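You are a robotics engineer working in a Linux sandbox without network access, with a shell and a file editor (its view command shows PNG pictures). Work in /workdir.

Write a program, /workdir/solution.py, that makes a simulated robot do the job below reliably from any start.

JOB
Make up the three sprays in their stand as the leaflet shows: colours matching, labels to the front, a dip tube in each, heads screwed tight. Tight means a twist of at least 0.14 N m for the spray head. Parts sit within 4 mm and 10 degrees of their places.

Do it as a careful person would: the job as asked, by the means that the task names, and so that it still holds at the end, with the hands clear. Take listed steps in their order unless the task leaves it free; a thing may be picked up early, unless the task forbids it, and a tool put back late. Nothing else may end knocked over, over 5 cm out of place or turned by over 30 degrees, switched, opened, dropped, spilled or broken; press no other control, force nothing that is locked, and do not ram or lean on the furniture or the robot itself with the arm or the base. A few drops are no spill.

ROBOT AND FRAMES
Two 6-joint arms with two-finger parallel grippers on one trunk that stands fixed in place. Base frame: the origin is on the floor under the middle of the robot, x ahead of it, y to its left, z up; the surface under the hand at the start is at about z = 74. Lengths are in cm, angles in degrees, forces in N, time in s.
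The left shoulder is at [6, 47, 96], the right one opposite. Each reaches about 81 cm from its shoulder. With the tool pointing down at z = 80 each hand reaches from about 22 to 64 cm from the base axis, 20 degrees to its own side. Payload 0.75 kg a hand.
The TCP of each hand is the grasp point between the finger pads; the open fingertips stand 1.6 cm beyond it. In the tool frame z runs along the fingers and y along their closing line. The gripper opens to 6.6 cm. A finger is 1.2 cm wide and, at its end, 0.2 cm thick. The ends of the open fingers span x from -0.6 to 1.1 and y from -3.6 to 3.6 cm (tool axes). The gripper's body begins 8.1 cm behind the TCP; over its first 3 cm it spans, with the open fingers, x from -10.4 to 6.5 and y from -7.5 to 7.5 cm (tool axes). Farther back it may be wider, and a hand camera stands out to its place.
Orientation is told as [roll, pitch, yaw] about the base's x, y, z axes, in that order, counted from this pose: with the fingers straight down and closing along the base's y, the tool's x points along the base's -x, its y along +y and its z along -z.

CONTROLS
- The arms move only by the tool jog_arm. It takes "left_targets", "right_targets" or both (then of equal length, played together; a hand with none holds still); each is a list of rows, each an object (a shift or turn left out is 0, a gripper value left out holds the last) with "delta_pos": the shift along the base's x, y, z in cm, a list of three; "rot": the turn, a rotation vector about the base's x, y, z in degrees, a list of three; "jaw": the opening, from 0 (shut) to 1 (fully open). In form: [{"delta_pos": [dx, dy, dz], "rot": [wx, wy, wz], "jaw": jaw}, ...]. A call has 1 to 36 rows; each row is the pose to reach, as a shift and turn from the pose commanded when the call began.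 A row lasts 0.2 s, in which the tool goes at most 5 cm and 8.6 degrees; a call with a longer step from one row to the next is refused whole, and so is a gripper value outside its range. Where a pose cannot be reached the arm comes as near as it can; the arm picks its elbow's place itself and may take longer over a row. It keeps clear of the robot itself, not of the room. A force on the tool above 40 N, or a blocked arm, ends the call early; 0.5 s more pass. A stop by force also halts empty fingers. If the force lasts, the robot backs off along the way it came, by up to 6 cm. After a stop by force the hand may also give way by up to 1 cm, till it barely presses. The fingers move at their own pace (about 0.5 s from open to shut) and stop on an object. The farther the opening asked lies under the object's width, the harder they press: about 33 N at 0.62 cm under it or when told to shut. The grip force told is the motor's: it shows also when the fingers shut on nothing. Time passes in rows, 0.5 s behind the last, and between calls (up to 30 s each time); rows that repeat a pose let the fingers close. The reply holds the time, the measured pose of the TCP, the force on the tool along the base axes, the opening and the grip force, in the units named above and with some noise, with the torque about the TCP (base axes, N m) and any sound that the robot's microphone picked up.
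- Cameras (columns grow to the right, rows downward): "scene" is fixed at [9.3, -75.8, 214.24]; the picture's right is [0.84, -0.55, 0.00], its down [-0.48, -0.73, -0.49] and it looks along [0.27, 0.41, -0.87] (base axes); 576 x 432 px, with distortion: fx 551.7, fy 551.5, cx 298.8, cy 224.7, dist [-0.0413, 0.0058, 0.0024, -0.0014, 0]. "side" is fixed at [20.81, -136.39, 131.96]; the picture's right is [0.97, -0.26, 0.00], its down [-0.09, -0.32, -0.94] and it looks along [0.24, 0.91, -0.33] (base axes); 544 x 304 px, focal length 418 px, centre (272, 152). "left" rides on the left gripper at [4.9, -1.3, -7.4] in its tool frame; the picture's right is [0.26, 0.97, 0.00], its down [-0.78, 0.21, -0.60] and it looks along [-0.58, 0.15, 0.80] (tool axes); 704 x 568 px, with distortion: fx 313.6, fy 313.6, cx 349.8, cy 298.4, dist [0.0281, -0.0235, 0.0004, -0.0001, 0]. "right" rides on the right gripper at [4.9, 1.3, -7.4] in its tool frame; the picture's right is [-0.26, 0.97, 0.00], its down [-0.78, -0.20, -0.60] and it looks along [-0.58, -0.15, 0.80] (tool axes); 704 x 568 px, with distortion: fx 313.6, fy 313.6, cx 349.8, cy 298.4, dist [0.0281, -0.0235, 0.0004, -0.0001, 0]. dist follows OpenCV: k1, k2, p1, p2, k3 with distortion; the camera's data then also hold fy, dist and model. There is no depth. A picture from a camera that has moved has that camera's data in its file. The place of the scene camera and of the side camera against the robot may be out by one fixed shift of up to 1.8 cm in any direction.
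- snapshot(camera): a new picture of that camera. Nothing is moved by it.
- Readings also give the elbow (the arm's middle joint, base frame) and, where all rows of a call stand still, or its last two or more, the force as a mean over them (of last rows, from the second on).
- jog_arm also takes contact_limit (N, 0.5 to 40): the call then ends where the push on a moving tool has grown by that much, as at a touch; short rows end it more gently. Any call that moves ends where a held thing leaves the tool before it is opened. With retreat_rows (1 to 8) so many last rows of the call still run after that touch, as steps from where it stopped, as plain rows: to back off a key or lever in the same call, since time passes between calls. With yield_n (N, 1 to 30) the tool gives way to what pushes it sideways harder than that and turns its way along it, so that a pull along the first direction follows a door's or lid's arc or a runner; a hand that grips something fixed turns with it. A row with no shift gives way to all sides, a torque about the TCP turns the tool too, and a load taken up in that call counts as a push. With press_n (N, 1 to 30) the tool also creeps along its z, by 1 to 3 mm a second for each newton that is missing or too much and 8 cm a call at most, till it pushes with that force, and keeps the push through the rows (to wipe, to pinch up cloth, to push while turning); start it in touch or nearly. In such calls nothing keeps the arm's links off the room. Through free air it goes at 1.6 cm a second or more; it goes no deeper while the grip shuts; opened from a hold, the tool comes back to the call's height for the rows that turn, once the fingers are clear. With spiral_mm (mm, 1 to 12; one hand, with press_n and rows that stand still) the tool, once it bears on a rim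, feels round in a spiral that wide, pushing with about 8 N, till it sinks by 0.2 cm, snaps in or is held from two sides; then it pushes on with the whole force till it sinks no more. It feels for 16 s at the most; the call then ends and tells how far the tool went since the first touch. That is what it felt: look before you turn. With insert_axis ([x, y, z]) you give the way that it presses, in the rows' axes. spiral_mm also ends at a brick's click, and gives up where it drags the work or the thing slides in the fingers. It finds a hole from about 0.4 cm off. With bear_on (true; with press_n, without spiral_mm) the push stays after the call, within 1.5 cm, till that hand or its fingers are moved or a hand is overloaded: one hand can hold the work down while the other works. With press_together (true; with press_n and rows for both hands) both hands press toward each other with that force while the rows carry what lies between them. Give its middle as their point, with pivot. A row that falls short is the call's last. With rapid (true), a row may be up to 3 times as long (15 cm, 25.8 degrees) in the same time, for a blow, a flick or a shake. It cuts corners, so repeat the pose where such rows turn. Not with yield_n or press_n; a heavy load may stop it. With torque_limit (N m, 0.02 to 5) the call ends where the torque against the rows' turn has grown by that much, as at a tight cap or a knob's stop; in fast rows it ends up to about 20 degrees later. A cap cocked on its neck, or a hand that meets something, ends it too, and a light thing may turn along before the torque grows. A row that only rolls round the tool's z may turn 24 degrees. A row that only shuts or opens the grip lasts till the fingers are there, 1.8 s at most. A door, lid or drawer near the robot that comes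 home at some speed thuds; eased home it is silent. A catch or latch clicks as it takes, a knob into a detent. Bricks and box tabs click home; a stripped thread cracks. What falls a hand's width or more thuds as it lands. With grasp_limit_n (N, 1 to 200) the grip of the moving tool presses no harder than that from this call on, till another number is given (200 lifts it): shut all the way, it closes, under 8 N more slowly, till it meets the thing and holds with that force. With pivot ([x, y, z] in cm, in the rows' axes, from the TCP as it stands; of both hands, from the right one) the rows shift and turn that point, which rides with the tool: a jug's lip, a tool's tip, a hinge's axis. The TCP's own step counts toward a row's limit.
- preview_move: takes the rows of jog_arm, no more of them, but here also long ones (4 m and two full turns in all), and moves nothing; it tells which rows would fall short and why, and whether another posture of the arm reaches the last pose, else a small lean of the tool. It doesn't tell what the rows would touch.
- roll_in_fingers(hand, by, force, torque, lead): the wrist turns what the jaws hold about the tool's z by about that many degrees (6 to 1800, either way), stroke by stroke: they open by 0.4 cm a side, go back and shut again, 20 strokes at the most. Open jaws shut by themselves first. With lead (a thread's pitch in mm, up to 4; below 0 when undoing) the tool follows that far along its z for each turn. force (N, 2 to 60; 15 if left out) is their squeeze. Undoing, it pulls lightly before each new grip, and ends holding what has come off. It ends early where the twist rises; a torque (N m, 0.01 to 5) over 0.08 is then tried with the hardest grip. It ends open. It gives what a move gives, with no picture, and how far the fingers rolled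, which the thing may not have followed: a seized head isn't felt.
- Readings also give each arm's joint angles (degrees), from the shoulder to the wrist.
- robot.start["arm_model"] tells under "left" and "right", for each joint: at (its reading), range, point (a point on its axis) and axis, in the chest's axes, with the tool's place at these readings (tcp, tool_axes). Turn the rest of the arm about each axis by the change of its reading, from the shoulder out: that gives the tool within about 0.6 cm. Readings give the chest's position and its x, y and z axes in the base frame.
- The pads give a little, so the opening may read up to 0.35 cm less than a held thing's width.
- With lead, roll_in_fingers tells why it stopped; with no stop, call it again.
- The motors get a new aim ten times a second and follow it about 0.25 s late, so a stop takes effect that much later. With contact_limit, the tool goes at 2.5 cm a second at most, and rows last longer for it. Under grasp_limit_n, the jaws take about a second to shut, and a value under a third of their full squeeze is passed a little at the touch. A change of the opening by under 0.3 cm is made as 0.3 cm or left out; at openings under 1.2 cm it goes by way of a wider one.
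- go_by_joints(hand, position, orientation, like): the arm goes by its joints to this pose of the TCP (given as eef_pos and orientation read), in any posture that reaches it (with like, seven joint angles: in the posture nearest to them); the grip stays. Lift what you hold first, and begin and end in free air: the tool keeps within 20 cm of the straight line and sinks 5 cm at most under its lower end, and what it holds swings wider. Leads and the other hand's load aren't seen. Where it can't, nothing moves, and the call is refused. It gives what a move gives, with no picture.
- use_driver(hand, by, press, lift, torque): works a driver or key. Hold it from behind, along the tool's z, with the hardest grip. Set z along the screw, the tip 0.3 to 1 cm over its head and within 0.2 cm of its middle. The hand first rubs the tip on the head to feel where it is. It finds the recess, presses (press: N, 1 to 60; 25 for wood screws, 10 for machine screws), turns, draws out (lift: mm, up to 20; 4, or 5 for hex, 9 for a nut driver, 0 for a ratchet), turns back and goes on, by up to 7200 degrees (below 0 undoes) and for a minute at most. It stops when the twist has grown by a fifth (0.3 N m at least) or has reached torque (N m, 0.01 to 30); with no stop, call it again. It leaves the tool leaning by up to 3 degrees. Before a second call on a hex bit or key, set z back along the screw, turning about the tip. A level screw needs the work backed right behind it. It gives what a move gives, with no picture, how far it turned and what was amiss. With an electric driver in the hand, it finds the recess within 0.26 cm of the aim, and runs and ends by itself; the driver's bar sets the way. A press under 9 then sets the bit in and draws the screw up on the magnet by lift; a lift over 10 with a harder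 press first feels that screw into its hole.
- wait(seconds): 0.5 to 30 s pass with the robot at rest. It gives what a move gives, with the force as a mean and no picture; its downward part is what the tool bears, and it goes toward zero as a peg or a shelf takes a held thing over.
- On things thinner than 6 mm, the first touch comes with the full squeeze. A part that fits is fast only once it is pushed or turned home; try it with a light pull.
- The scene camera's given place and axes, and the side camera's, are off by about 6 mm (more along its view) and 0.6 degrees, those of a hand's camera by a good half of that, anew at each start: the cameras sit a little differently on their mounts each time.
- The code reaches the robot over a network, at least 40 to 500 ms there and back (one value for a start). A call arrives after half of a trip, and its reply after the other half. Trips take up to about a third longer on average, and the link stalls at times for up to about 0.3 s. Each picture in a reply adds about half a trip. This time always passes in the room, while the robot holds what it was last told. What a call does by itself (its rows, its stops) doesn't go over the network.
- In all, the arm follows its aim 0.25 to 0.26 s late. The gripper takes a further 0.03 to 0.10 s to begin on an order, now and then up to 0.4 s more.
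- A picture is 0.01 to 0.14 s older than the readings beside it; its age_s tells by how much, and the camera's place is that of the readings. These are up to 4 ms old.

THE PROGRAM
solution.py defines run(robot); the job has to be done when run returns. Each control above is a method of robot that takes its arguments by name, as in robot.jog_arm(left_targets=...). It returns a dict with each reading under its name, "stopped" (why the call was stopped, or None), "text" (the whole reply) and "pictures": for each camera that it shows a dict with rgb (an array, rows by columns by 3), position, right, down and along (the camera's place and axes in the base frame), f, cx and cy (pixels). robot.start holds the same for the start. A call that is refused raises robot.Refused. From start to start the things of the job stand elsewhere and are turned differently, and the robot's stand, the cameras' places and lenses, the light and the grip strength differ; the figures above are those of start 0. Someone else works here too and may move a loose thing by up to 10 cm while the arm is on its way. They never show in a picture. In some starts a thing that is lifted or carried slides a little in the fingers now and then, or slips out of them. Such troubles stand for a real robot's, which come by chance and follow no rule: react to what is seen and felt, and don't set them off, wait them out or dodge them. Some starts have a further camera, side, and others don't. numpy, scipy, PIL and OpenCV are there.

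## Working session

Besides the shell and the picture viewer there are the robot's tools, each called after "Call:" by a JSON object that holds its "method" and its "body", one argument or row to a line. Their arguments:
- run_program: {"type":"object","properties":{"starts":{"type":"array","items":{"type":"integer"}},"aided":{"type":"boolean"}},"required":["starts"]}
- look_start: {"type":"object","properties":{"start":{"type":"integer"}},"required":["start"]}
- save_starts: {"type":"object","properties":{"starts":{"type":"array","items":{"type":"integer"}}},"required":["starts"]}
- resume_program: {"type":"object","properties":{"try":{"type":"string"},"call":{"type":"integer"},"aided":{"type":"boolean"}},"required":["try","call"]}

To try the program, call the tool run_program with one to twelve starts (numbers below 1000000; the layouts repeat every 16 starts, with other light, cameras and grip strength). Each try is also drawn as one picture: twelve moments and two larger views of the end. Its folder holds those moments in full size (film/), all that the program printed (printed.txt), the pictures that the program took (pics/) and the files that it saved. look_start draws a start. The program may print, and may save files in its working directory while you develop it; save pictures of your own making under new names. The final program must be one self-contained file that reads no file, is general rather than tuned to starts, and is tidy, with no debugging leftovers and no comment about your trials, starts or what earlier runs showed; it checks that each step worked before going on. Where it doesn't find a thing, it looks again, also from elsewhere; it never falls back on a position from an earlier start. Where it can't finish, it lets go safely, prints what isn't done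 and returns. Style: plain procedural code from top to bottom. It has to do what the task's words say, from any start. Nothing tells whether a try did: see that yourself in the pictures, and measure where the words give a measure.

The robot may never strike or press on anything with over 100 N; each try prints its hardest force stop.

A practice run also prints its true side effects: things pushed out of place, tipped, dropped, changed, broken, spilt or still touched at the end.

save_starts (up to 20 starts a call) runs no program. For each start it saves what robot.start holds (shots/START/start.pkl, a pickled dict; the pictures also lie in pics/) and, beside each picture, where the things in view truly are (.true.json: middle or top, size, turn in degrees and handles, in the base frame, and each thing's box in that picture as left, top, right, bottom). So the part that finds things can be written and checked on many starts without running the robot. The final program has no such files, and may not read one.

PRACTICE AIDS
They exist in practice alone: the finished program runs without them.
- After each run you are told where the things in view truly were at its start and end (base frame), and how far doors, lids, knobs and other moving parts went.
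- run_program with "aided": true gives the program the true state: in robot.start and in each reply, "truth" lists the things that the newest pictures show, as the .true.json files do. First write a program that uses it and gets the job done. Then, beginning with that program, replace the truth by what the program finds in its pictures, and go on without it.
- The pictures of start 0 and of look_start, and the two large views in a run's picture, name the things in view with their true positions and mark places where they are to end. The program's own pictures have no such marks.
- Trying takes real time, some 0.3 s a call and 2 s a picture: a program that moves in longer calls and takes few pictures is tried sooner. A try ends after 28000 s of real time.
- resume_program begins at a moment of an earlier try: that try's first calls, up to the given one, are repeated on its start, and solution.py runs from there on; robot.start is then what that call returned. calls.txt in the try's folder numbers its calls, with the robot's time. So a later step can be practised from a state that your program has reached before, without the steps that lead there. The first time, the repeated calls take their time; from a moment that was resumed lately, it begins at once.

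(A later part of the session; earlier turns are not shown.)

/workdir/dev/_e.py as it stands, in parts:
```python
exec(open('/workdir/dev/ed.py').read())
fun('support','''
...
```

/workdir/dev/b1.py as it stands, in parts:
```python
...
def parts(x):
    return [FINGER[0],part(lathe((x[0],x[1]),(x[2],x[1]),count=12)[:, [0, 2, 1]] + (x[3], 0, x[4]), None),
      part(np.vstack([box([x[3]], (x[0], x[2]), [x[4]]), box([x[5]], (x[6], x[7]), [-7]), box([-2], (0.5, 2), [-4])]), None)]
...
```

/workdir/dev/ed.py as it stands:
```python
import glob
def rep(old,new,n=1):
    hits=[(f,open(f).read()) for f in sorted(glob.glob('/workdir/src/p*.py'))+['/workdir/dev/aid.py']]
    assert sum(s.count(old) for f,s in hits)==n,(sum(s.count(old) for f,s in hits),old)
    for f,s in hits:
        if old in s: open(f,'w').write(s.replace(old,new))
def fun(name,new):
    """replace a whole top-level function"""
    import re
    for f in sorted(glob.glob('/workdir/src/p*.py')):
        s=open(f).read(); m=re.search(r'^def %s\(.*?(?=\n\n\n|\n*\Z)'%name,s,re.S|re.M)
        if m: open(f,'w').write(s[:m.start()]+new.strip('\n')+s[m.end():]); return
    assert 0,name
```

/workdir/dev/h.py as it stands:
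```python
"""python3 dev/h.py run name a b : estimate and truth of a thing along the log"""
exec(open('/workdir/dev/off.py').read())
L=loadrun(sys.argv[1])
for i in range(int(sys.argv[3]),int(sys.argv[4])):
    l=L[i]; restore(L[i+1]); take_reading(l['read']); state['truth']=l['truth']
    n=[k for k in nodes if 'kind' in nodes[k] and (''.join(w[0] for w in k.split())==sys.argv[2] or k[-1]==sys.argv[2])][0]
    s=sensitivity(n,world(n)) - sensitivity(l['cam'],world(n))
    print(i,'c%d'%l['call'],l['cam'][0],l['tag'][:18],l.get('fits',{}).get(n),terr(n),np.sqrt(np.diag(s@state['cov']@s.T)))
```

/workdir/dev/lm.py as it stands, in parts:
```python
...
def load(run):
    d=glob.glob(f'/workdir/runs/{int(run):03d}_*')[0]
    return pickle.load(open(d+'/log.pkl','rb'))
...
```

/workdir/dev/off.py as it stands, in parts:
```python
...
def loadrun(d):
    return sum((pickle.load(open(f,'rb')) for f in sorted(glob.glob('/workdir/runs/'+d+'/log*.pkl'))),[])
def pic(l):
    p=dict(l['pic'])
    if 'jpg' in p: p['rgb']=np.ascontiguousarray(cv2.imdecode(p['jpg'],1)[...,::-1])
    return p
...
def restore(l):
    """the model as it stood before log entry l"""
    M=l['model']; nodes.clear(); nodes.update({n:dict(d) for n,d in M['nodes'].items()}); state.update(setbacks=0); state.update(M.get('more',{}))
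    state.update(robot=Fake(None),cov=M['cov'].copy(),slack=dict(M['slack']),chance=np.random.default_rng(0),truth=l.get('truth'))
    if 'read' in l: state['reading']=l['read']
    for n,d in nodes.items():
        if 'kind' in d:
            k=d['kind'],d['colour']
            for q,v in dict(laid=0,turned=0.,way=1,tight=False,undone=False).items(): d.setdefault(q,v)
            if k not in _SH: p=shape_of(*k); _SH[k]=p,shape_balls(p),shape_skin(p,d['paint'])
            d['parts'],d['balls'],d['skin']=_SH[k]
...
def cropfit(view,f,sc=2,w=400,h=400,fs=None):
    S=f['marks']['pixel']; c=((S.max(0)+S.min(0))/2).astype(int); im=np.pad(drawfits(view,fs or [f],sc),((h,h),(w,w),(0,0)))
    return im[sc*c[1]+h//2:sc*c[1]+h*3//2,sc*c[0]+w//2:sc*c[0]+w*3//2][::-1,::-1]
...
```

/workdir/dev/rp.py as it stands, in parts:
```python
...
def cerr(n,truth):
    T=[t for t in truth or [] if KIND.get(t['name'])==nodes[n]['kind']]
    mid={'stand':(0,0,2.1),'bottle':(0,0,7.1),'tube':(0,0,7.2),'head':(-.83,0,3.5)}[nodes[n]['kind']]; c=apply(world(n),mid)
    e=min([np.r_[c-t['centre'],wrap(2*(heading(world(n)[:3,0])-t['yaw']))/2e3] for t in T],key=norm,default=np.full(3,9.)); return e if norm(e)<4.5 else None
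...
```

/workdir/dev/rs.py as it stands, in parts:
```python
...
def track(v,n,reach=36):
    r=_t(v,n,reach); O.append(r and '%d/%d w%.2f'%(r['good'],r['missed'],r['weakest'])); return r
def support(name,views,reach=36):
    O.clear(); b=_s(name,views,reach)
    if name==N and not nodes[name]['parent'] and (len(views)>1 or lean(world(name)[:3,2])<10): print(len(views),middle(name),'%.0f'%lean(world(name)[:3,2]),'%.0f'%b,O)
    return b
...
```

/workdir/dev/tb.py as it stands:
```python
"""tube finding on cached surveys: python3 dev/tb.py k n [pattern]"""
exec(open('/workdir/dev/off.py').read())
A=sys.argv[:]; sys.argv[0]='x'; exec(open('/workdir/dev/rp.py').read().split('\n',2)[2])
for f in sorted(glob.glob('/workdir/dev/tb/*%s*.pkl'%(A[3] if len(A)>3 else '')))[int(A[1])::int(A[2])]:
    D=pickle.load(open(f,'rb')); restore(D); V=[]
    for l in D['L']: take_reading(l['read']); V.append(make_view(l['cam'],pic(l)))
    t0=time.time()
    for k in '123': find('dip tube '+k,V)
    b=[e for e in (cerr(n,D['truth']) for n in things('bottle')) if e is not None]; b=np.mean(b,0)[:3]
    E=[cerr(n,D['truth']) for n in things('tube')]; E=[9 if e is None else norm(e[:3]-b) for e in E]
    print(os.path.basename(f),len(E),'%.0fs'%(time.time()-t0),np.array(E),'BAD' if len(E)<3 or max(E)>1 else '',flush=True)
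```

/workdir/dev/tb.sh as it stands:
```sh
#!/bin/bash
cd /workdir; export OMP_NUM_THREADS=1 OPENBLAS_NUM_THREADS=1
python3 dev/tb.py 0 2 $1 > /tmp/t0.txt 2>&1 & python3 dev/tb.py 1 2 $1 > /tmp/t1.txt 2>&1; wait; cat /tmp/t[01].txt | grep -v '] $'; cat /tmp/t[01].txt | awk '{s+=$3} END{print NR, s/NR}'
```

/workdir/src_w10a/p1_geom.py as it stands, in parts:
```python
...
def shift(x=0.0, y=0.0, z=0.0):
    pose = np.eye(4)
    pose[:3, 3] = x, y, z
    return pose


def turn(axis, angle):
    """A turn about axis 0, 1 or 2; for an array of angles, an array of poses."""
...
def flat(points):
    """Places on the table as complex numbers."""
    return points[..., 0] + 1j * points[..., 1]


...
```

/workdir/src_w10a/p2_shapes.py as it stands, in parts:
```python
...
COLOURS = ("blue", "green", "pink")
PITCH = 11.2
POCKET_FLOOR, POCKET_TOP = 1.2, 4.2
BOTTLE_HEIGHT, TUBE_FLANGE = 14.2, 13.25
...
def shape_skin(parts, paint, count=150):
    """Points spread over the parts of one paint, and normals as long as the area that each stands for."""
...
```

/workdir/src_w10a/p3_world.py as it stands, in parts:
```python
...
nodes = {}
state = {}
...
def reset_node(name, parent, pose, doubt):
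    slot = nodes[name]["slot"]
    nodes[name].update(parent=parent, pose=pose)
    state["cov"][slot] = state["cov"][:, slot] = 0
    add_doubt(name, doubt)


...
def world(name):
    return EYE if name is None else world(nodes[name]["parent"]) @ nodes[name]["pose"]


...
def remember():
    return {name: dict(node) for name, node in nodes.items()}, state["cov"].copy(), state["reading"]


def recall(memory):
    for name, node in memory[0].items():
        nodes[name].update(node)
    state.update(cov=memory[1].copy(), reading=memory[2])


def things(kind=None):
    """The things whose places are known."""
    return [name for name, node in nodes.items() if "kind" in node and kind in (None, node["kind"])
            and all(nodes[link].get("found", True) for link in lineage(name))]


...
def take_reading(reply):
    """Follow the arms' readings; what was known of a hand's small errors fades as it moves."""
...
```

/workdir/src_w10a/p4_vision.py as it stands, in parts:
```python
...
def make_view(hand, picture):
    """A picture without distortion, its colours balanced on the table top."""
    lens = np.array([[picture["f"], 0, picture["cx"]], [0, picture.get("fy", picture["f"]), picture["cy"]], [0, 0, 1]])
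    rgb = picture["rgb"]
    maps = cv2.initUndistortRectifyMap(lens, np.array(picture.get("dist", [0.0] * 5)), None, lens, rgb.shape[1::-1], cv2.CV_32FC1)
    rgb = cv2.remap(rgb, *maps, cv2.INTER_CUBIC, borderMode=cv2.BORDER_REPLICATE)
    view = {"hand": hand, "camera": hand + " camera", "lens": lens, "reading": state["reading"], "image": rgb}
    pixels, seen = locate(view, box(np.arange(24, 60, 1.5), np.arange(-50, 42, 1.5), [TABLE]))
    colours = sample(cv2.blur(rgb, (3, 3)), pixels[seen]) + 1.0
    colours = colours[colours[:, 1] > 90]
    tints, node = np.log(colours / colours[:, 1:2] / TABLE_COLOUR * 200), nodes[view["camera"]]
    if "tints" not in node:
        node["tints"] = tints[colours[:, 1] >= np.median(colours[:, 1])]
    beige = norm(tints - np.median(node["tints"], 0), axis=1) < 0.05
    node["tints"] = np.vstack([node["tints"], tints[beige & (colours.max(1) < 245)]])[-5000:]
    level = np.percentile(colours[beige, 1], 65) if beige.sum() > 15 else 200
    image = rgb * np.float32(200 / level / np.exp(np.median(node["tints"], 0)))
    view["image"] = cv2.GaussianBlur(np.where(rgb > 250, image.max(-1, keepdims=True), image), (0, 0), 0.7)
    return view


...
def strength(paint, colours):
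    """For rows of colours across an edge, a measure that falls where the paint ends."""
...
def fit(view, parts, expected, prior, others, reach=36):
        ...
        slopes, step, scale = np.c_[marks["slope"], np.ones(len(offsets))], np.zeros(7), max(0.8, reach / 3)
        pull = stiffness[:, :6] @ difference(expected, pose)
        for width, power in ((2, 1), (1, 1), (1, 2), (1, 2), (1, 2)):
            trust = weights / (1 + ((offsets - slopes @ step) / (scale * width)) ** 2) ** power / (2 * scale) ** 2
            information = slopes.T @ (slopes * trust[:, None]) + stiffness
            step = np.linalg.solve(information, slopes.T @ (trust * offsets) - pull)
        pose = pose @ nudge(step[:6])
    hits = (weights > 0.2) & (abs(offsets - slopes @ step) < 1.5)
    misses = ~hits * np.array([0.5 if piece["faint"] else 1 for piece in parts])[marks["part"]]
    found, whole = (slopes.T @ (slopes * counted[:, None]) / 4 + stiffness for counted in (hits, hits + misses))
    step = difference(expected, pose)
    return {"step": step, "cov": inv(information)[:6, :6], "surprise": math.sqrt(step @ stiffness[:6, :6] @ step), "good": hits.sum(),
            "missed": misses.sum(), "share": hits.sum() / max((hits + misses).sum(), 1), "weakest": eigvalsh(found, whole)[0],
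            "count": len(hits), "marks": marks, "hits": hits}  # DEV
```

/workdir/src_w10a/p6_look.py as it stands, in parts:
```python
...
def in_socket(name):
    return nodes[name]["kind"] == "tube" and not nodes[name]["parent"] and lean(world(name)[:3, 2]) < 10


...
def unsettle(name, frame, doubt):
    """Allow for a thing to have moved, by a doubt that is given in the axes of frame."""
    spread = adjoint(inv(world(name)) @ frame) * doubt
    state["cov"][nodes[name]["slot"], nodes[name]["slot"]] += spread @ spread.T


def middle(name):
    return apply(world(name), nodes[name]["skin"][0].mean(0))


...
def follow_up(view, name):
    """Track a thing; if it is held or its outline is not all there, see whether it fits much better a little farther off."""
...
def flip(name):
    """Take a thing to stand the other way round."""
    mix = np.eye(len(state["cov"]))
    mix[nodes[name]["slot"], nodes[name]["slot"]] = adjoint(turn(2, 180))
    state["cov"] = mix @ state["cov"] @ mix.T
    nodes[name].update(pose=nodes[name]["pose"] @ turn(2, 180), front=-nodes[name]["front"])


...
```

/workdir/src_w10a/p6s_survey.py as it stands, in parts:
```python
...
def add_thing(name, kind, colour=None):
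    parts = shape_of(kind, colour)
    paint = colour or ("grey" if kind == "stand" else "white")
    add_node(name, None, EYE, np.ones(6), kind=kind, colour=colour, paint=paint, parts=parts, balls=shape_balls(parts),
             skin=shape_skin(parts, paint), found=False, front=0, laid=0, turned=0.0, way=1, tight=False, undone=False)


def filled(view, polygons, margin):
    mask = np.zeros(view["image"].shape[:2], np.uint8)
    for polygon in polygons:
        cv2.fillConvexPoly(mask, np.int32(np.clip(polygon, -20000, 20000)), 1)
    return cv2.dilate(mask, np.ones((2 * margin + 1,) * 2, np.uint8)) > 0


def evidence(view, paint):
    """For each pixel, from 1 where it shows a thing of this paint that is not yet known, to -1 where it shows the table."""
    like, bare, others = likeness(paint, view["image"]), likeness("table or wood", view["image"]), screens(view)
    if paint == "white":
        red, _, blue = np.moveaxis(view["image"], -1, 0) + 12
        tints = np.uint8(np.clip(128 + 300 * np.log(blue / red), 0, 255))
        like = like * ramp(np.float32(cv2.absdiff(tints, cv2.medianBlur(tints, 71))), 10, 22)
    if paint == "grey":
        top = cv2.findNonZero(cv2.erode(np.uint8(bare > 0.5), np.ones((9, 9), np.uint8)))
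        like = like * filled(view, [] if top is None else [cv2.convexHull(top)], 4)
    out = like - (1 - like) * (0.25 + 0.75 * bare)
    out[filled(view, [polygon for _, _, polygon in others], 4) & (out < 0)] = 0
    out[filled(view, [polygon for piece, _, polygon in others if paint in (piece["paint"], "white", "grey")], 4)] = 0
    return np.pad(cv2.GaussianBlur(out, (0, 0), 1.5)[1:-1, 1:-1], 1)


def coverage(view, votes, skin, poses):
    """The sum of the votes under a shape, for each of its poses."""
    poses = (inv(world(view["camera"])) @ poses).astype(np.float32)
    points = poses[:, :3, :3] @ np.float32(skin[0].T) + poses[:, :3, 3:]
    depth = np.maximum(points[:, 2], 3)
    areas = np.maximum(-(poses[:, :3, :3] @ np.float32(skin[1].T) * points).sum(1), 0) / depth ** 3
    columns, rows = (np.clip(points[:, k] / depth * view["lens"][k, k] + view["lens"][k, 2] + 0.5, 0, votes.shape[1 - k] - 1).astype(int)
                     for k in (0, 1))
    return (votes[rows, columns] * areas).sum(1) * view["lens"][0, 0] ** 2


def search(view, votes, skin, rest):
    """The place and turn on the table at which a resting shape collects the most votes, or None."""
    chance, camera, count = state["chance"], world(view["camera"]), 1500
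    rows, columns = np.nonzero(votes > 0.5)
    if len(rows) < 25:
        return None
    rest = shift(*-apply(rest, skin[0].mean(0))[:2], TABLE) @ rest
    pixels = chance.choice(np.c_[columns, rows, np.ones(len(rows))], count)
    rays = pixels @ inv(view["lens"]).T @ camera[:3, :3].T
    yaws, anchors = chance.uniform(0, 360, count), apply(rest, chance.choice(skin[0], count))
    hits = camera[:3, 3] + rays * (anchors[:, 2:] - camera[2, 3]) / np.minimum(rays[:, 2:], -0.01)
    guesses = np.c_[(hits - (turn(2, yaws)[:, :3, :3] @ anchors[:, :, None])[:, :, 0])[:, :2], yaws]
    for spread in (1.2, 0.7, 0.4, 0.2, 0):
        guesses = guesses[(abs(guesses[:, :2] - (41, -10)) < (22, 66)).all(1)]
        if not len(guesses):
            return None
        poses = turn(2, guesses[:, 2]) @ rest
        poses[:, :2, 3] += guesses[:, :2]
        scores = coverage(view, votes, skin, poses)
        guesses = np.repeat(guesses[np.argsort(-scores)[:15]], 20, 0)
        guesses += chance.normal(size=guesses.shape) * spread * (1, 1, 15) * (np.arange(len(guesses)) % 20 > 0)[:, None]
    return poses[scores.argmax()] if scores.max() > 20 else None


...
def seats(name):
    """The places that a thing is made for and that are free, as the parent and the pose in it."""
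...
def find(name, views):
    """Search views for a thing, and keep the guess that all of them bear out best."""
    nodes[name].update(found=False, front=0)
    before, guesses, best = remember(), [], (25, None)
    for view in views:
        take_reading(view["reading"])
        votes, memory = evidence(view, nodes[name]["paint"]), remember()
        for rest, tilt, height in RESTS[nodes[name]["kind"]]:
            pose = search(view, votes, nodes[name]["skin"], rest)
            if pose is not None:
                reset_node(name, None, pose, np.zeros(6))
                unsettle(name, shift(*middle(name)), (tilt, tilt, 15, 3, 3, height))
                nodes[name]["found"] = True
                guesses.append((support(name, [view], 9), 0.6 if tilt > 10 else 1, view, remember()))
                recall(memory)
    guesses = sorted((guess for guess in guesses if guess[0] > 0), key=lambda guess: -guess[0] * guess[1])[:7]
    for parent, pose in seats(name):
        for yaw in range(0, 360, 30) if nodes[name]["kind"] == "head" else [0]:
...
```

```bash
cd /workdir && python3 - <<'E'
exec(open('dev/ed.py').read())
fun('coverage','''
def coverage(ballot, skin, poses):
    """The sum of a view's votes under a shape, for each of its poses."""
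    lens, camera, votes = ballot
    poses = (inv(camera) @ poses).astype(np.float32)
    points = poses[:, :3, :3] @ np.float32(skin[0].T) + poses[:, :3, 3:]
    depth = np.maximum(points[:, 2], 3)
    areas = np.maximum(-(poses[:, :3, :3] @ np.float32(skin[1].T) * points).sum(1), 0) / depth ** 3
    columns, rows = (np.clip(points[:, k] / depth * lens[k, k] + lens[k, 2] + 0.5, 0, votes.shape[1 - k] - 1).astype(int) for k in (0, 1))
    return (votes[rows, columns] * areas).sum(1) * lens[0, 0] ** 2
''')
rep('''def search(view, votes, skin, rest):
    """The place and turn on the table at which a resting shape collects the most votes, or None."""
    chance, camera, count = state["chance"], world(view["camera"]), 1500
''','''def search(ballots, skin, rest):
    """The place and turn on the table, seen in the first view, at which a resting shape collects the most votes, or None."""
    (lens, camera, votes), chance, count = ballots[0], state["chance"], 1500
''')
rep('''rays = pixels @ inv(view["lens"]).T @ camera''','''rays = pixels @ inv(lens).T @ camera''')
rep('''scores = coverage(view, votes, skin, poses)''','''scores = sum(coverage(ballot, skin, poses) for ballot in ballots)''')
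rep('''    before, guesses, best = remember(), [], (25, None)
    for view in views:
        take_reading(view["reading"])
        votes, memory = evidence(view, nodes[name]["paint"]), remember()
        for rest, tilt, height in RESTS[nodes[name]["kind"]]:
            pose = search(view, votes, nodes[name]["skin"], rest)
''','''    before, ballots, guesses, best = remember(), [], [], (25, None)
    for view in views:
        take_reading(view["reading"])
        ballots.append((view["lens"], world(view["camera"]), evidence(view, nodes[name]["paint"])))
    for k, view in enumerate(views):
        # Much looks like a tube in one view, so all views vote on tubes.
        voters, memory = ballots[k:] + ballots[:k] if nodes[name]["kind"] == "tube" else [ballots[k]], remember()
        for rest, tilt, height in RESTS[nodes[name]["kind"]]:
            pose = search(voters, nodes[name]["skin"], rest)
''')
rep('''skin=shape_skin(parts, paint)''','''skin=shape_skin(parts[:-2 if kind == "tube" else None], paint)''')
E
sed -i "s/shape_skin(p,d\['paint'\])/shape_skin(p[:-2 if k[0]=='tube' else None],d['paint'])/" dev/off.py; grep -n "def remember" -A14 src/p3_world.py; dev/tb.sh '11[49]'
```

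```text
92:def remember():
93-    return {name: dict(node) for name, node in nodes.items()}, state["cov"].copy(), state["reading"]
94-
95-
96-def recall(memory):
97-    for name, node in memory[0].items():
98-        nodes[name].update(node)
99-    state.update(cov=memory[1].copy(), reading=memory[2])
100-
101-
102-def things(kind=None):
103-    """The things whose places are known."""
104-    return [name for name, node in nodes.items() if "kind" in node and kind in (None, node["kind"])
105-            and all(nodes[link].get("found", True) for link in lineage(name))]
106-
023_start114_0.pkl 2 7s [0.13 0.11] BAD
023_start114_8.pkl 2 7s [0.17 0.09] BAD
023_start119_0.pkl 1 8s [0.07] BAD
023_start119_8.pkl 1 7s [0.13] BAD
6 7.66667
```

```bash
cd /workdir && cat > dev/tb2.py <<'E'
exec(open('/workdir/dev/off.py').read())
A=sys.argv[:]; sys.argv[0]='x'; exec(open('/workdir/dev/rp.py').read().split('\n',2)[2])
ims=[]
for f in sorted(glob.glob('/workdir/dev/tb/*%s*.pkl'%A[1])):
    D=pickle.load(open(f,'rb')); restore(D); V=[]; B=[]
    for l in D['L']: take_reading(l['read']); v=make_view(l['cam'],pic(l)); V.append(v); B.append((v['lens'],world(v['camera']),evidence(v,'white')))
    b=[e for e in (cerr(n,D['truth']) for n in things('bottle')) if e is not None]; b=np.mean(b,0)[:3]
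    n='dip tube 1'; M=remember(); print(f)
    for c in sorted({tuple(t['centre']) for t in D['truth'] if t['name']=='dip tube'}):
        pose=shift(c[0]+b[0],c[1]+b[1],TABLE+.8); recall(M); reset_node(n,None,pose,(1,1,15,.5,.5,.1)); nodes[n]['found']=True; O=[]
        for v in V:
            take_reading(v['reading']); r=track(v,n,9); O.append(r and '%d/%d w%.2f'%(r['good'],r['missed'],r['weakest']))
            if r and len(A)>2: ims.append(cropfit(v,r,3,200,260))
        print(c,np.array([coverage(x,nodes[n]['skin'],pose[None])[0] for x in B]).round(),O)
if ims:
    while len(ims)%8: ims.append(ims[0]*0)
    cv2.imwrite('/workdir/m.png',np.vstack([np.hstack(ims[k:k+8]) for k in range(0,len(ims),8)])[...,::-1])
E
python3 dev/tb2.py '11[49]_[08]' 1
```

```text
/workdir/dev/tb/023_start114_0.pkl
(44.3, 3.7, 82.0) [ 30.   0. 174.   0. -57.   0.   0.   3.] ['17/6 w0.56', None, '30/1 w0.91', None, '23/0 w1.00', None, None, None]
(44.6, 10.9, 82.0) [ 61.   0. 305. 556. -43.   0.   0.  -4.] ['22/4 w0.65', None, '31/1 w0.89', '31/0 w0.96', '5/4 w0.12', None, None, None]
(45.2, 18.4, 82.0) [129. 309. 453. 490.  -5.   0.   0.   0.] ['25/3 w0.82', '34/1 w0.87', '30/2 w0.88', '32/0 w1.00', None, None, None, None]
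/workdir/dev/tb/023_start114_8.pkl
(44.3, 3.7, 82.0) [ 35.   0. 161.   0. -69.   0.   0.   0.] ['20/5 w0.58', None, '31/0 w1.00', None, '26/2 w0.86', None, None, None]
(44.6, 10.9, 82.0) [ 41.   0. 316. 562. -53.   0.   0.   0.] ['22/5 w0.59', None, '32/1 w0.89', '32/0 w0.86', '17/6 w0.57', None, None, None]
(45.2, 18.4, 82.0) [122. 285. 461. 445.  -6.   0.   0.   0.] ['24/4 w0.69', '29/3 w0.77', '33/1 w0.94', '31/1 w0.87', '21/4 w0.56', None, None, None]
/workdir/dev/tb/023_start119_0.pkl
(43.3, 24.3, 82.0) [188. 384. 201. 423. -37.   0.   0.   0.] ['27/2 w0.85', '31/1 w0.91', '14/8 w0.29', '31/0 w0.94', '18/4 w0.58', None, None, None]
(43.4, 16.8, 82.0) [-132.    0. -123.  576.  -76.    0.    0.    0.] ['20/5 w0.56', None, '10/11 w0.16', '11/10 w0.31', '13/7 w0.51', None, None, None]
(43.8, 9.6, 82.0) [ -18.    0. -103.   34. -115.    0.    0.    0.] ['11/9 w0.22', None, '2/15 w0.04', '8/8 w0.11', '21/5 w0.74', None, None, None]
/workdir/dev/tb/023_start119_8.pkl
(43.3, 24.3, 82.0) [149. -69. 587. 329. -85.   0.   0.   0.] ['22/5 w0.64', '1/17 w0.06', '17/7 w0.48', '29/1 w0.86', '16/5 w0.46', None, None, None]
(43.4, 16.8, 82.0) [ -56.    0.   47.  556. -126.    0.    0.    0.] ['17/7 w0.39', None, '13/9 w0.17', '7/12 w0.16', '9/9 w0.33', None, None, None]
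(43.8, 9.6, 82.0) [ 19.   0. -87.  53. -82.   0.   0.   0.] ['12/8 w0.20', None, '6/13 w0.09', '9/5 w0.30', '12/9 w0.38', None, None, None]
```

View /workdir/m.png

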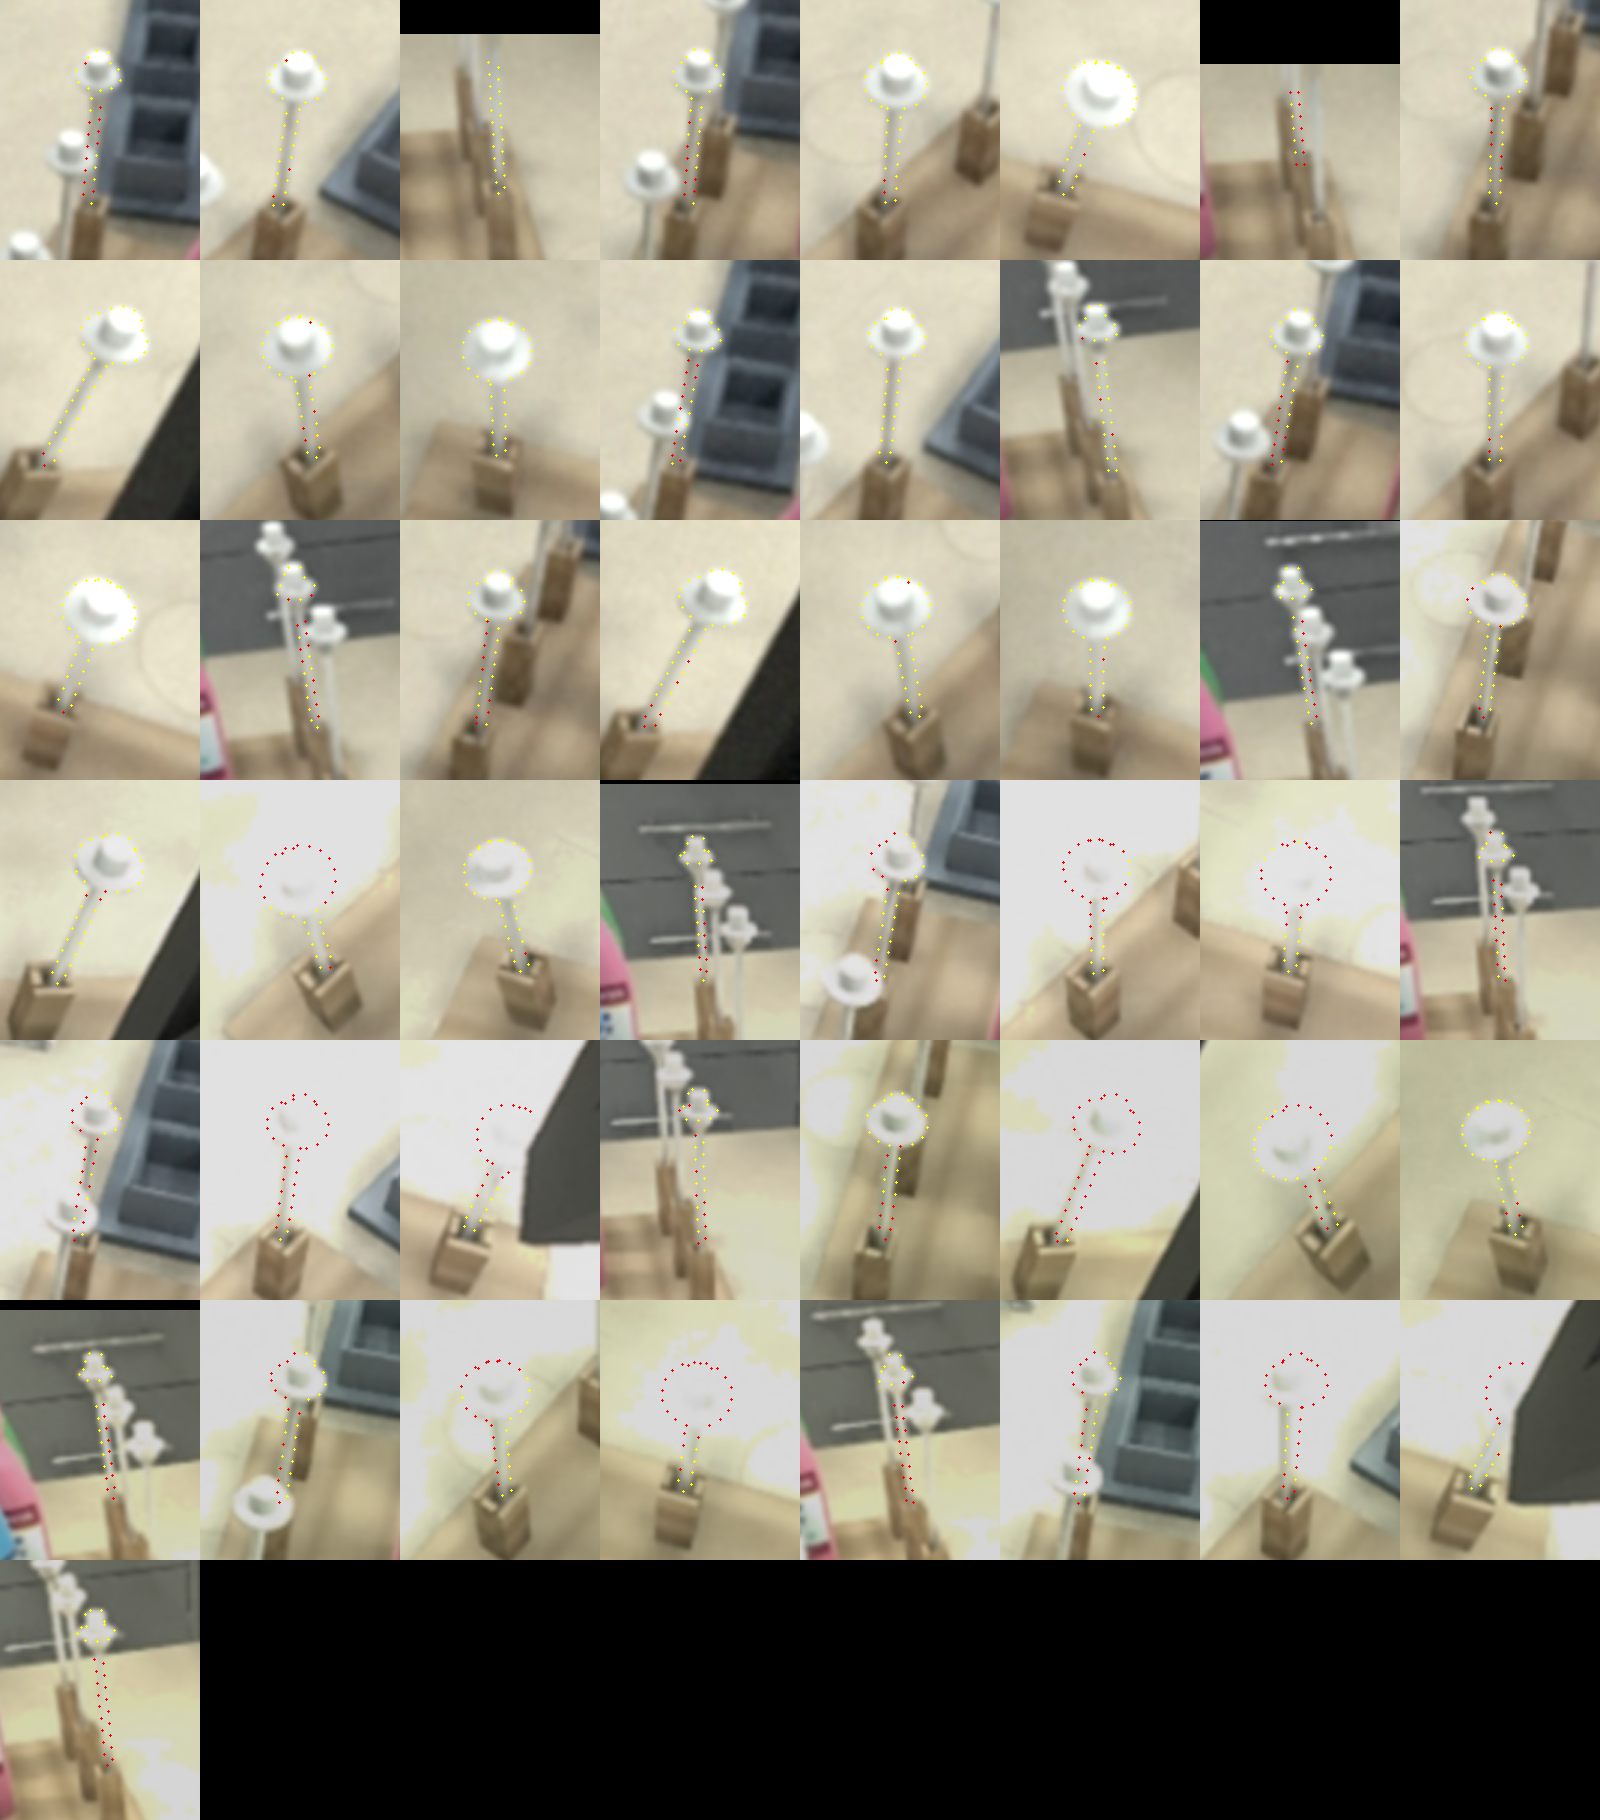

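```bash
cd /workdir && python3 - <<'E'
exec(open('dev/ed.py').read())
rep('''def search(ballots, skin, rest):
    """The place and turn on the table, seen in the first view, at which a resting shape collects the most votes, or None."""
''','''def search(ballots, skin, rest, tried):
    """The pose in the first view, away from places already tried, at which a resting shape gets the most votes, or None."""
''')
rep('''        guesses = guesses[(abs(guesses[:, :2] - (41, -10)) < (22, 66)).all(1)]
''','''        guesses = guesses[(abs(guesses[:, :2] - (41, -10)) < (22, 66)).all(1) & (abs(flat(guesses)[:, None] - tried) > 3.5).all(1)]
''')
fun('find','''
def guess_places(name, views, ballots, tried):
    """The best guesses at where a thing rests, each as its support in one view, its weight, that view and the model with it."""
    memory, guesses, is_tube = remember(), [], nodes[name]["kind"] == "tube"
    for k, view in enumerate(views):
        for places, (rest, tilt, height) in zip(tried, RESTS[nodes[name]["kind"]]):
            # Much passes for a tube in one view, so all views vote on tubes.
            pose = search(ballots[k:] + ballots[:k] if is_tube else [ballots[k]], nodes[name]["skin"], rest, places)
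            if pose is not None:
                reset_node(name, None, pose, np.zeros(6))
                unsettle(name, shift(*middle(name)), (tilt, tilt, 15, 3, 3, height))
                nodes[name]["found"] = True
                places += [flat(middle(name))] * is_tube
                guesses.append((support(name, [view], 9), 0.6 if tilt > 10 else 1, view, remember()))
                recall(memory)
    return sorted((guess for guess in guesses if guess[0] > 0), key=lambda guess: -guess[0] * guess[1])[:7]


def guess_seats(name):
    """The guesses that a thing is in one of its seats."""
    memory, guesses, is_head = remember(), [], nodes[name]["kind"] == "head"
    for (parent, pose), yaw in itertools.product(seats(name), range(0, 360, 30) if is_head else [0]):
        reset_node(name, parent, pose @ turn(2, yaw), (1, 1, 10, 0.15, 0.15, 0.3 if is_head else 0.05))
        nodes[name]["found"] = True
        guesses.append((0, 1.5, {"hand": "right"}, remember()))
    recall(memory)
    return guesses


def find(name, views):
    """Search views for a thing, and keep the guess that all of them bear out best."""
    nodes[name].update(found=False, front=0)
    before, ballots, best, tried = remember(), [], (25, None), [[] for _ in RESTS[nodes[name]["kind"]]]
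    for view in views:
        take_reading(view["reading"])
        ballots.append((view["lens"], world(view["camera"]), evidence(view, nodes[name]["paint"])))
    for _ in range(4 if nodes[name]["kind"] == "tube" else 1):
        recall(before)
        for balance, weight, first, memory in guess_places(name, views, ballots, tried) + guess_seats(name):
            recall(memory)
            balance += support(name, sorted((view for view in views if view is not first), key=lambda view: view["hand"] != first["hand"]))
            if balance * weight > best[0]:
                best = balance * weight, remember()
        if best[0] > 50:
            break
    recall(best[1] or before)
    if nodes[name]["front"] < 0:
        flip(name)
''')
rep('''    view["image"] = cv2.GaussianBlur(np.where''','''    view["glare"] = rgb.min(-1) > 243
    view["image"] = cv2.GaussianBlur(np.where''')
rep('''    out[filled(view, [polygon for _, _, polygon in others], 4) & (out < 0)] = 0
''','''    out[(filled(view, [polygon for _, _, polygon in others], 4) | view["glare"] & (paint == "white")) & (out < 0)] = 0
''')
rep('''    misses = ~hits * np.array([0.5 if piece["faint"] else 1 for piece in parts])[marks["part"]]
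''','''    dazzled = view["glare"][tuple(np.int32(marks["pixel"] + 3 * marks["normal"])[:, ::-1].T)] & (marks["paint"] == "white")
    misses = ~hits * np.where(dazzled, 0.15, np.array([0.5 if piece["faint"] else 1 for piece in parts])[marks["part"]])
''')
E
grep -n "faint" src/p2_shapes.py; python3 dev/tb2.py '119_[08]'; dev/tb.sh '11[49]'
```

```text
13:def part(points, paint, labelled=False, faint=False, spacing=4.0):
14:    """A convex part. Its outline is sampled every so many pixels; that of a faint part is often not seen."""
17:    return {"points": points, "paint": paint, "labelled": labelled, "faint": faint or paint == "white", "spacing": spacing,
62:    return [part(body, colour, labelled=True), part(lathe((12.15, 1.29), (BOTTLE_HEIGHT, 1.29)), colour, faint=True)]
/workdir/dev/tb/023_start119_0.pkl
(43.3, 24.3, 82.0) [191. 398. 278. 423. -28.   0.   0.   0.] ['27/1 w0.86', '31/1 w0.95', '14/3 w0.55', '31/0 w0.94', '18/4 w0.58', None, None, None]
(43.4, 16.8, 82.0) [-107.    0.   -8.  579.  -66.    0.    0.    0.] ['20/1 w0.81', None, '10/3 w0.39', '10/3 w0.46', '13/7 w0.52', None, None, None]
(43.8, 9.6, 82.0) [   1.    0.    3.   88. -106.    0.    0.    0.] ['11/5 w0.39', None, '1/5 w0.14', '8/2 w0.35', '23/4 w0.79', None, None, None]
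/workdir/dev/tb/023_start119_8.pkl
(43.3, 24.3, 82.0) [158.  35. 595. 332. -73.   0.   0.   0.] ['22/5 w0.64', '1/6 w0.12', '17/4 w0.59', '29/1 w0.86', '16/5 w0.48', None, None, None]
(43.4, 16.8, 82.0) [ -36.    0.  104.  559. -109.    0.    0.    0.] ['17/3 w0.60', None, '13/3 w0.33', '7/3 w0.39', '7/9 w0.25', None, None, None]
(43.8, 9.6, 82.0) [ 37.   0.   3.  65. -59.   0.   0.   0.] ['12/3 w0.37', None, '6/5 w0.23', '9/1 w0.59', '12/8 w0.41', None, None, None]
023_start119_16.pkl 2 19s [0.13 0.21] BAD
023_start119_0.pkl 1 19s [0.07] BAD
023_start119_8.pkl 3 15s [0.15 9.   0.1 ] BAD
6 12.3333
```

```bash
cd /workdir && python3 - <<'E'
exec(open('dev/ed.py').read())
fun('guess_seats','''
def guess_seats(name):
    """The guesses that a thing is in one of its seats, or a tube in the socket next to another one."""
    memory, guesses, kind = remember(), [], nodes[name]["kind"]
    places = [(parent, pose @ turn(2, yaw), 0.15) for parent, pose in seats(name) for yaw in range(0, 360 if kind == "head" else 1, 30)]
    row = np.array([world(tube)[:3, 3] for tube in things("tube") if in_socket(tube) and kind == "tube"])
    for foot, yaw in itertools.product(row, range(0, 360, 12)):
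        pose = shift(*foot) @ turn(2, yaw) @ shift(SOCKET_PITCH)
        if (abs(norm(row - pose[:3, 3], axis=1)[:, None] - (SOCKET_PITCH, 2 * SOCKET_PITCH)).min(1) < 0.7).all():
            places.append((None, pose, 0.5))
    for parent, pose, doubt in places:
        reset_node(name, parent, pose, (1, 1, 10, doubt, doubt, 0.3 if kind == "head" else 0.05))
        nodes[name]["found"] = True
        guesses.append((0, 1.5, {"hand": "right"}, remember()))
    recall(memory)
    return guesses
''')
rep('''PITCH = 11.2
''','''PITCH, SOCKET_PITCH = 11.2, 7.35
''')
E
sed -i "s/np.array(E),'BAD'/np.array(E),'BAD %s'%[(middle(n),int(lean(world(n)[:3,2]))) for n in things('tube')]/" dev/tb.py; dev/tb.sh '119'
```

```text
023_start119_0.pkl 2 41s [0.08 0.13] BAD [(array([43.13, 24.48, 86.33]), 0), (array([43.43, 17.14, 86.33]), 0)]
023_start119_8.pkl 3 31s [0.14 9.   0.1 ] BAD [(array([43.08, 24.47, 86.33]), 0), (array([ 53.36, -20.16,  75.28]), 84), (array([43.37, 17.08, 86.33]), 0)]
3 32.3333
```

```bash
cd /workdir && cat > /tmp/a.py <<'E'
exec(open('/workdir/dev/off.py').read())
L=loadrun('023_start117')
for i,(x,y) in ((108,(978-640,420)),(108,(978-640,380))):
    l=L[i]; restore(l); v=make_view(l['cam'],pic(l)); X,Y=671-x,563-y
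    row=v['image'][Y,X-10:X+11]; print(row.T.round()); print(strength('white',row[None]).round())
ims=[]
for i in (97,98,101,102,109,114):
    l=L[i]; restore(l); v=make_view(l['cam'],pic(l)); F={n:follow_up(v,n) for k in KINDS for n in things(k)}; ims.append(cropfit(v,F['dip tube 2'],2,400,600))
cv2.imwrite('/workdir/m.png',np.vstack([np.hstack(ims[k:k+3]) for k in range(0,len(ims),3)])[...,::-1])
E
python3 /tmp/a.py; python3 dev/h.py 023_start117 2 94 135 | cut -c1-170
```

```text
[[208. 207. 206. 206. 205. 196. 174. 150. 135. 130. 131. 135. 143. 152. 165. 181. 196. 205. 207. 207. 209.]
 [202. 200. 199. 199. 199. 192. 172. 149. 134. 129. 130. 134. 141. 151. 163. 179. 193. 201. 203. 203. 204.]
 [179. 177. 176. 178. 179. 174. 156. 135. 124. 121. 122. 126. 132. 138. 148. 162. 175. 180. 181. 180. 181.]]
[[-54. -54. -53. -52. -48. -40. -34. -49. -59. -61. -62. -58. -51. -46. -38. -34. -38. -44. -47. -50. -51.]]
[[201. 199. 200. 202. 203. 203. 202. 197. 181. 155. 137. 130. 130. 133. 136. 141. 150. 159. 168. 181. 194.]
 [197. 195. 197. 199. 199. 199. 199. 195. 179. 155. 137. 132. 131. 133. 136. 141. 148. 156. 165. 177. 190.]
 [173. 171. 172. 175. 175. 175. 177. 178. 165. 144. 127. 122. 122. 125. 126. 130. 137. 147. 155. 165. 175.]]
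[[-52. -53. -52. -52. -52. -52. -47. -37. -28. -39. -56. -63. -64. -62. -61. -57. -48. -39. -31. -31. -37.]]
94 c352 r aim<grasp<pick (51, 0.97, 0.4) true [33.9, 0.0, 83.4] y-6.0 t0 z[76.2, 90.6] | est-true [-0.41 -0.    0.56] y87.8 t0.4 [0.83 1.55 3.98 0.43 0.23 0.17]
95 c358 r pick (135, 0.97, 0.9) true [34.1, -0.1, 98.5] y-8.0 t0 z[91.3, 105.7] | est-true [-0.36 -0.17  0.06] y88.5 t0.8 [0.23 0.27 3.77 0.06 0.05 0.11]
96 c361 r lower<place (135, 0.84, 0.6) true [35.6, -21.8, 98.1] y-174.0 t1 z[90.9, 105.3] | est-true [-0.24 -0.3  -0.06] y88.1 t0.5 [1.32 3.88 4.17 1.05 0.36 0.27]
97 c363 r aim<lower<place (137, 0.88, 0.4) true [35.6, -21.8, 98.1] y-174.0 t1 z[90.9, 105.3] | est-true [-0.26 -0.32 -0.12] y87.8 t0.5 [0.4  0.47 3.89 0.08 0.07 0.18]
98 c366 r aim<lower<place (135, 0.89, 0.2) true [35.9, -22.0, 97.4] y-174.0 t1 z[90.2, 104.6] | est-true [-0.3  -0.34 -0.14] y88.0 t0.4 [0.6  1.02 3.81 0.3  0.18 0.21]
99 c370 r is_in_line<lower<p (81, 0.86, 0.1) true [35.8, -22.1, 92.6] y-174.0 t0 z[85.4, 99.8] | est-true [-0.34 -0.24 -0.15] y88.1 t0.6 [0.73 1.3  3.78 0.37 0.21 0.22]
100 c374 r is_in_line<lower<p (74, 0.77, 2.6) true [35.9, -22.2, 83.3] y-174.0 t0 z[76.1, 90.5] | est-true [0.66 1.45 0.27] y82.0 t15.5 [1.29 4.01 4.21 1.08 0.33 0.31]
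101 c378 l aim<lower<place (106, 0.22, 0.4) true [35.7, -22.0, 98.3] y-174.0 t1 z[91.1, 105.6] | est-true [0.88 1.4  0.32] y82.1 t16.1 [1.33 4.02 4.22 1.08 0.35 0.33]
102 c380 r aim<lower<place (169, 0.54, 1.5) true [35.7, -22.0, 98.3] y-174.0 t1 z[91.1, 105.6] | est-true [0.84 1.4  0.32] y82.0 t15.9 [1.29 4.01 4.21 1.08 0.33 0.31]
103 c383 r survey None true [35.7, -22.0, 98.3] y-174.0 t1 z[91.1, 105.6] | est-true [0.84 1.4  0.32] y82.0 t15.9 [1.29 4.01 4.21 1.08 0.33 0.31]
104 c386 l survey None true [35.8, -22.0, 98.3] y-174.0 t1 z[91.1, 105.6] | est-true [0.74 1.4  0.32] y82.0 t15.9 [1.33 4.02 4.23 1.08 0.52 0.49]
105 c389 l survey None true [35.8, -22.0, 98.3] y-174.0 t1 z[91.1, 105.6] | est-true [0.74 1.4  0.32] y82.0 t15.9 [1.33 4.02 4.23 1.08 0.48 0.46]
106 c392 l survey None true [35.8, -22.0, 98.3] y-174.0 t1 z[91.1, 105.6] | est-true [0.74 1.4  0.32] y82.0 t15.9 [1.33 4.02 4.23 1.08 0.45 0.43]
107 c395 l survey None true [35.8, -22.0, 98.3] y-174.0 t1 z[91.1, 105.6] | est-true [0.77 1.4  0.31] y82.1 t16.1 [1.35 4.03 4.23 1.09 0.43 0.4 ]
108 c399 r lower<place (170, 0.32, 1.0) true [35.9, -23.9, 98.5] y-139.0 t15 z[91.1, 105.9] | est-true [-0.44  1.73 -0.3 ] y82.5 t0.7 [1.79 5.64 4.59 1.52 0.47 0.4 ]
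109 c402 l aim<lower<place (128, 0.57, 2.2) true [35.9, -23.9, 98.5] y-139.0 t15 z[91.1, 105.9] | est-true [ 0.1   0.7  -0.28] y82.8 t10.8 [1.64 1.   4.54 0.23 0.43 0.1 ]
110 c404 r aim<lower<place (142, 0.21, 1.3) true [35.9, -23.9, 98.5] y-139.0 t15 z[91.1, 105.9] | est-true [ 0.09  0.73 -0.3 ] y82.8 t10.7 [1.65 1.05 4.55 0.24 0.42 0.13]
111 c407 l aim<lower<place (131, 0.71, 1.1) true [35.5, -23.1, 98.2] y-137.0 t7 z[90.9, 105.6] | est-true [ 0.03  0.57 -0.14] y81.5 t0.7 [1.52 0.81 4.45 0.19 0.38 0.07]
112 c409 r aim<lower<place (182, 0.73, 1.7) true [35.5, -23.1, 98.2] y-137.0 t7 z[90.9, 105.6] | est-true [-0.79  1.64  0.38] y86.1 t11.1 [0.44 0.56 4.18 0.08 0.07 0.14]
113 c412 l aim<lower<place (118, 0.64, 1.3) true [36.2, -24.0, 97.9] y-143.0 t15 z[90.5, 105.3] | est-true [-0.07 -0.06  0.04] y89.4 t17.1 [0.58 0.66 5.68 0.12 0.14 0.11]
114 c414 r aim<lower<place (132, 0.36, 1.1) true [36.2, -24.0, 97.9] y-143.0 t15 z[90.5, 105.3] | est-true [-0.02 -0.04  0.08] y89.2 t17.0 [0.61 0.74 5.68 0.14 0.14 0.14]
115 c417 l aim<lower<place (134, 0.81, 2.1) true [35.5, -22.3, 98.3] y-144.0 t3 z[91.0, 105.6] | est-true [0.22 0.81 0.01] y81.4 t6.9 [1.07 0.8  5.74 0.12 0.15 0.07]
116 c419 r aim<lower<place (152, 0.34, 2.2) true [35.5, -22.3, 98.3] y-144.0 t3 z[91.0, 105.6] | est-true [0.23 0.8  0.01] y81.4 t6.9 [1.06 0.86 5.74 0.14 0.17 0.12]
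117 c423 l aim<lower<place (127, 0.78, 2.0) true [35.5, -23.2, 97.5] y-137.0 t5 z[90.1, 104.8] | est-true [ 0.12  0.8  -0.2 ] y81.6 t0.5 [0.78 0.52 5.66 0.08 0.11 0.06]
118 c425 r aim<lower<place (146, 0.37, 2.6) true [35.5, -23.2, 97.5] y-137.0 t5 z[90.1, 104.8] | est-true [ 0.14  0.8  -0.21] y81.7 t0.4 [0.91 1.12 5.69 0.32 0.2  0.18]
119 c429 l is_in_line<lower<p (63, 0.62, 0.4) true [35.4, -23.2, 92.5] y-138.0 t7 z[85.1, 99.8] | est-true [ 0.18  0.92 -0.16] y82.4 t0.6 [0.91 0.94 5.67 0.21 0.2  0.11]
120 c431 r is_in_line<lower<p (178, 0.76, 3.0) true [35.4, -23.2, 92.5] y-138.0 t7 z[85.1, 99.8] | est-true [-0.71  1.8   0.46] y87.6 t9.0 [1.44 3.91 6.04 1.02 0.38 0.28]
121 c435 l aim<lower<place (116, 0.51, 2.4) true [35.5, -23.1, 97.9] y-138.0 t6 z[90.6, 105.2] | est-true [-0.74  1.68  0.54] y88.0 t9.1 [1.47 3.92 6.05 1.03 0.39 0.3 ]
122 c437 r aim<lower<place (182, 0.68, 1.3) true [35.5, -23.1, 97.9] y-138.0 t6 z[90.6, 105.2] | est-true [-0.9   1.98  0.64] y89.2 t12.0 [0.43 0.55 5.68 0.08 0.07 0.13]
123 c440 l aim<lower<place (109, 0.66, 1.9) true [36.1, -24.3, 97.8] y-146.0 t15 z[90.5, 105.2] | est-true [-0.21  0.77 -0.29] y90.2 t5.2 [1.13 1.11 5.86 0.19 0.22 0.11]
124 c442 r aim<lower<place (153, 0.22, 0.8) true [36.1, -24.3, 97.8] y-146.0 t15 z[90.5, 105.2] | est-true [-0.2   0.76 -0.3 ] y90.2 t5.2 [1.11 1.16 5.87 0.21 0.23 0.15]
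125 c445 l aim<lower<place (119, 0.66, 1.5) true [35.7, -23.1, 98.6] y-146.0 t10 z[91.2, 105.9] | est-true [-0.19  0.39  0.4 ] y92.0 t4.9 [1.3  1.14 6.41 0.19 0.23 0.1 ]
126 c447 r aim<lower<place (147, 0.7, 1.3) true [35.7, -23.1, 98.6] y-146.0 t10 z[91.2, 105.9] | est-true [-0.35  0.71  0.04] y90.8 t3.7 [0.51 0.55 6.12 0.11 0.08 0.22]
127 c450 l aim<lower<place (117, 0.66, 0.7) true [35.8, -22.8, 98.0] y-146.0 t6 z[90.7, 105.4] | est-true [-0.26  0.13  0.17] y90.7 t4.8 [1.02 1.03 6.39 0.16 0.18 0.09]
128 c452 r aim<lower<place (126, 0.98, 1.4) true [35.8, -22.8, 98.0] y-146.0 t6 z[90.7, 105.4] | est-true [-0.28 -0.2   0.08] y92.7 t6.4 [0.43 0.49 6.33 0.1  0.08 0.16]
129 c456 l aim<lower<place (115, 0.61, 1.1) true [35.7, -22.2, 97.0] y-149.0 t1 z[89.8, 104.2] | est-true [-0.32 -0.18 -0.03] y92.6 t0.2 [0.43 0.44 6.29 0.09 0.09 0.07]
130 c458 r aim<lower<place (127, 0.98, 0.8) true [35.7, -22.2, 97.0] y-149.0 t1 z[89.8, 104.2] | est-true [-0.3  -0.17 -0.03] y93.0 t0.5 [0.62 0.99 5.6  0.3  0.18 0.17]
131 c462 l is_in_line<lower<p (62, 0.67, 0.4) true [35.8, -22.1, 92.4] y-148.0 t0 z[85.2, 99.6] | est-true [-0.38 -0.15 -0.14] y92.4 t0.6 [0.65 0.78 5.59 0.2  0.2  0.07]
132 c464 r is_in_line<lower<p (74, 0.99, 0.3) true [35.8, -22.1, 92.4] y-148.0 t0 z[85.2, 99.6] | est-true [-0.36 -0.16 -0.14] y92.8 t0.4 [0.75 1.17 5.14 0.34 0.21 0.17]
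133 c468 l is_in_line<lower<p None true [36.0, -22.2, 83.2] y-149.0 t0 z[76.0, 90.4] | est-true [-0.35 -0.05 -0.11] y93.5 t0.5 [0.79 1.2  5.15 0.35 0.24 0.18]
134 c470 r is_in_line<lower<p (15, 0.97, 0.3) true [36.0, -22.2, 83.2] y-149.0 t0 z[76.0, 90.4] | est-true [-0.54 -0.05  0.07] y94.1 t0.4 [0.71 0.71 5.33 0.25 0.24 0.11]
```

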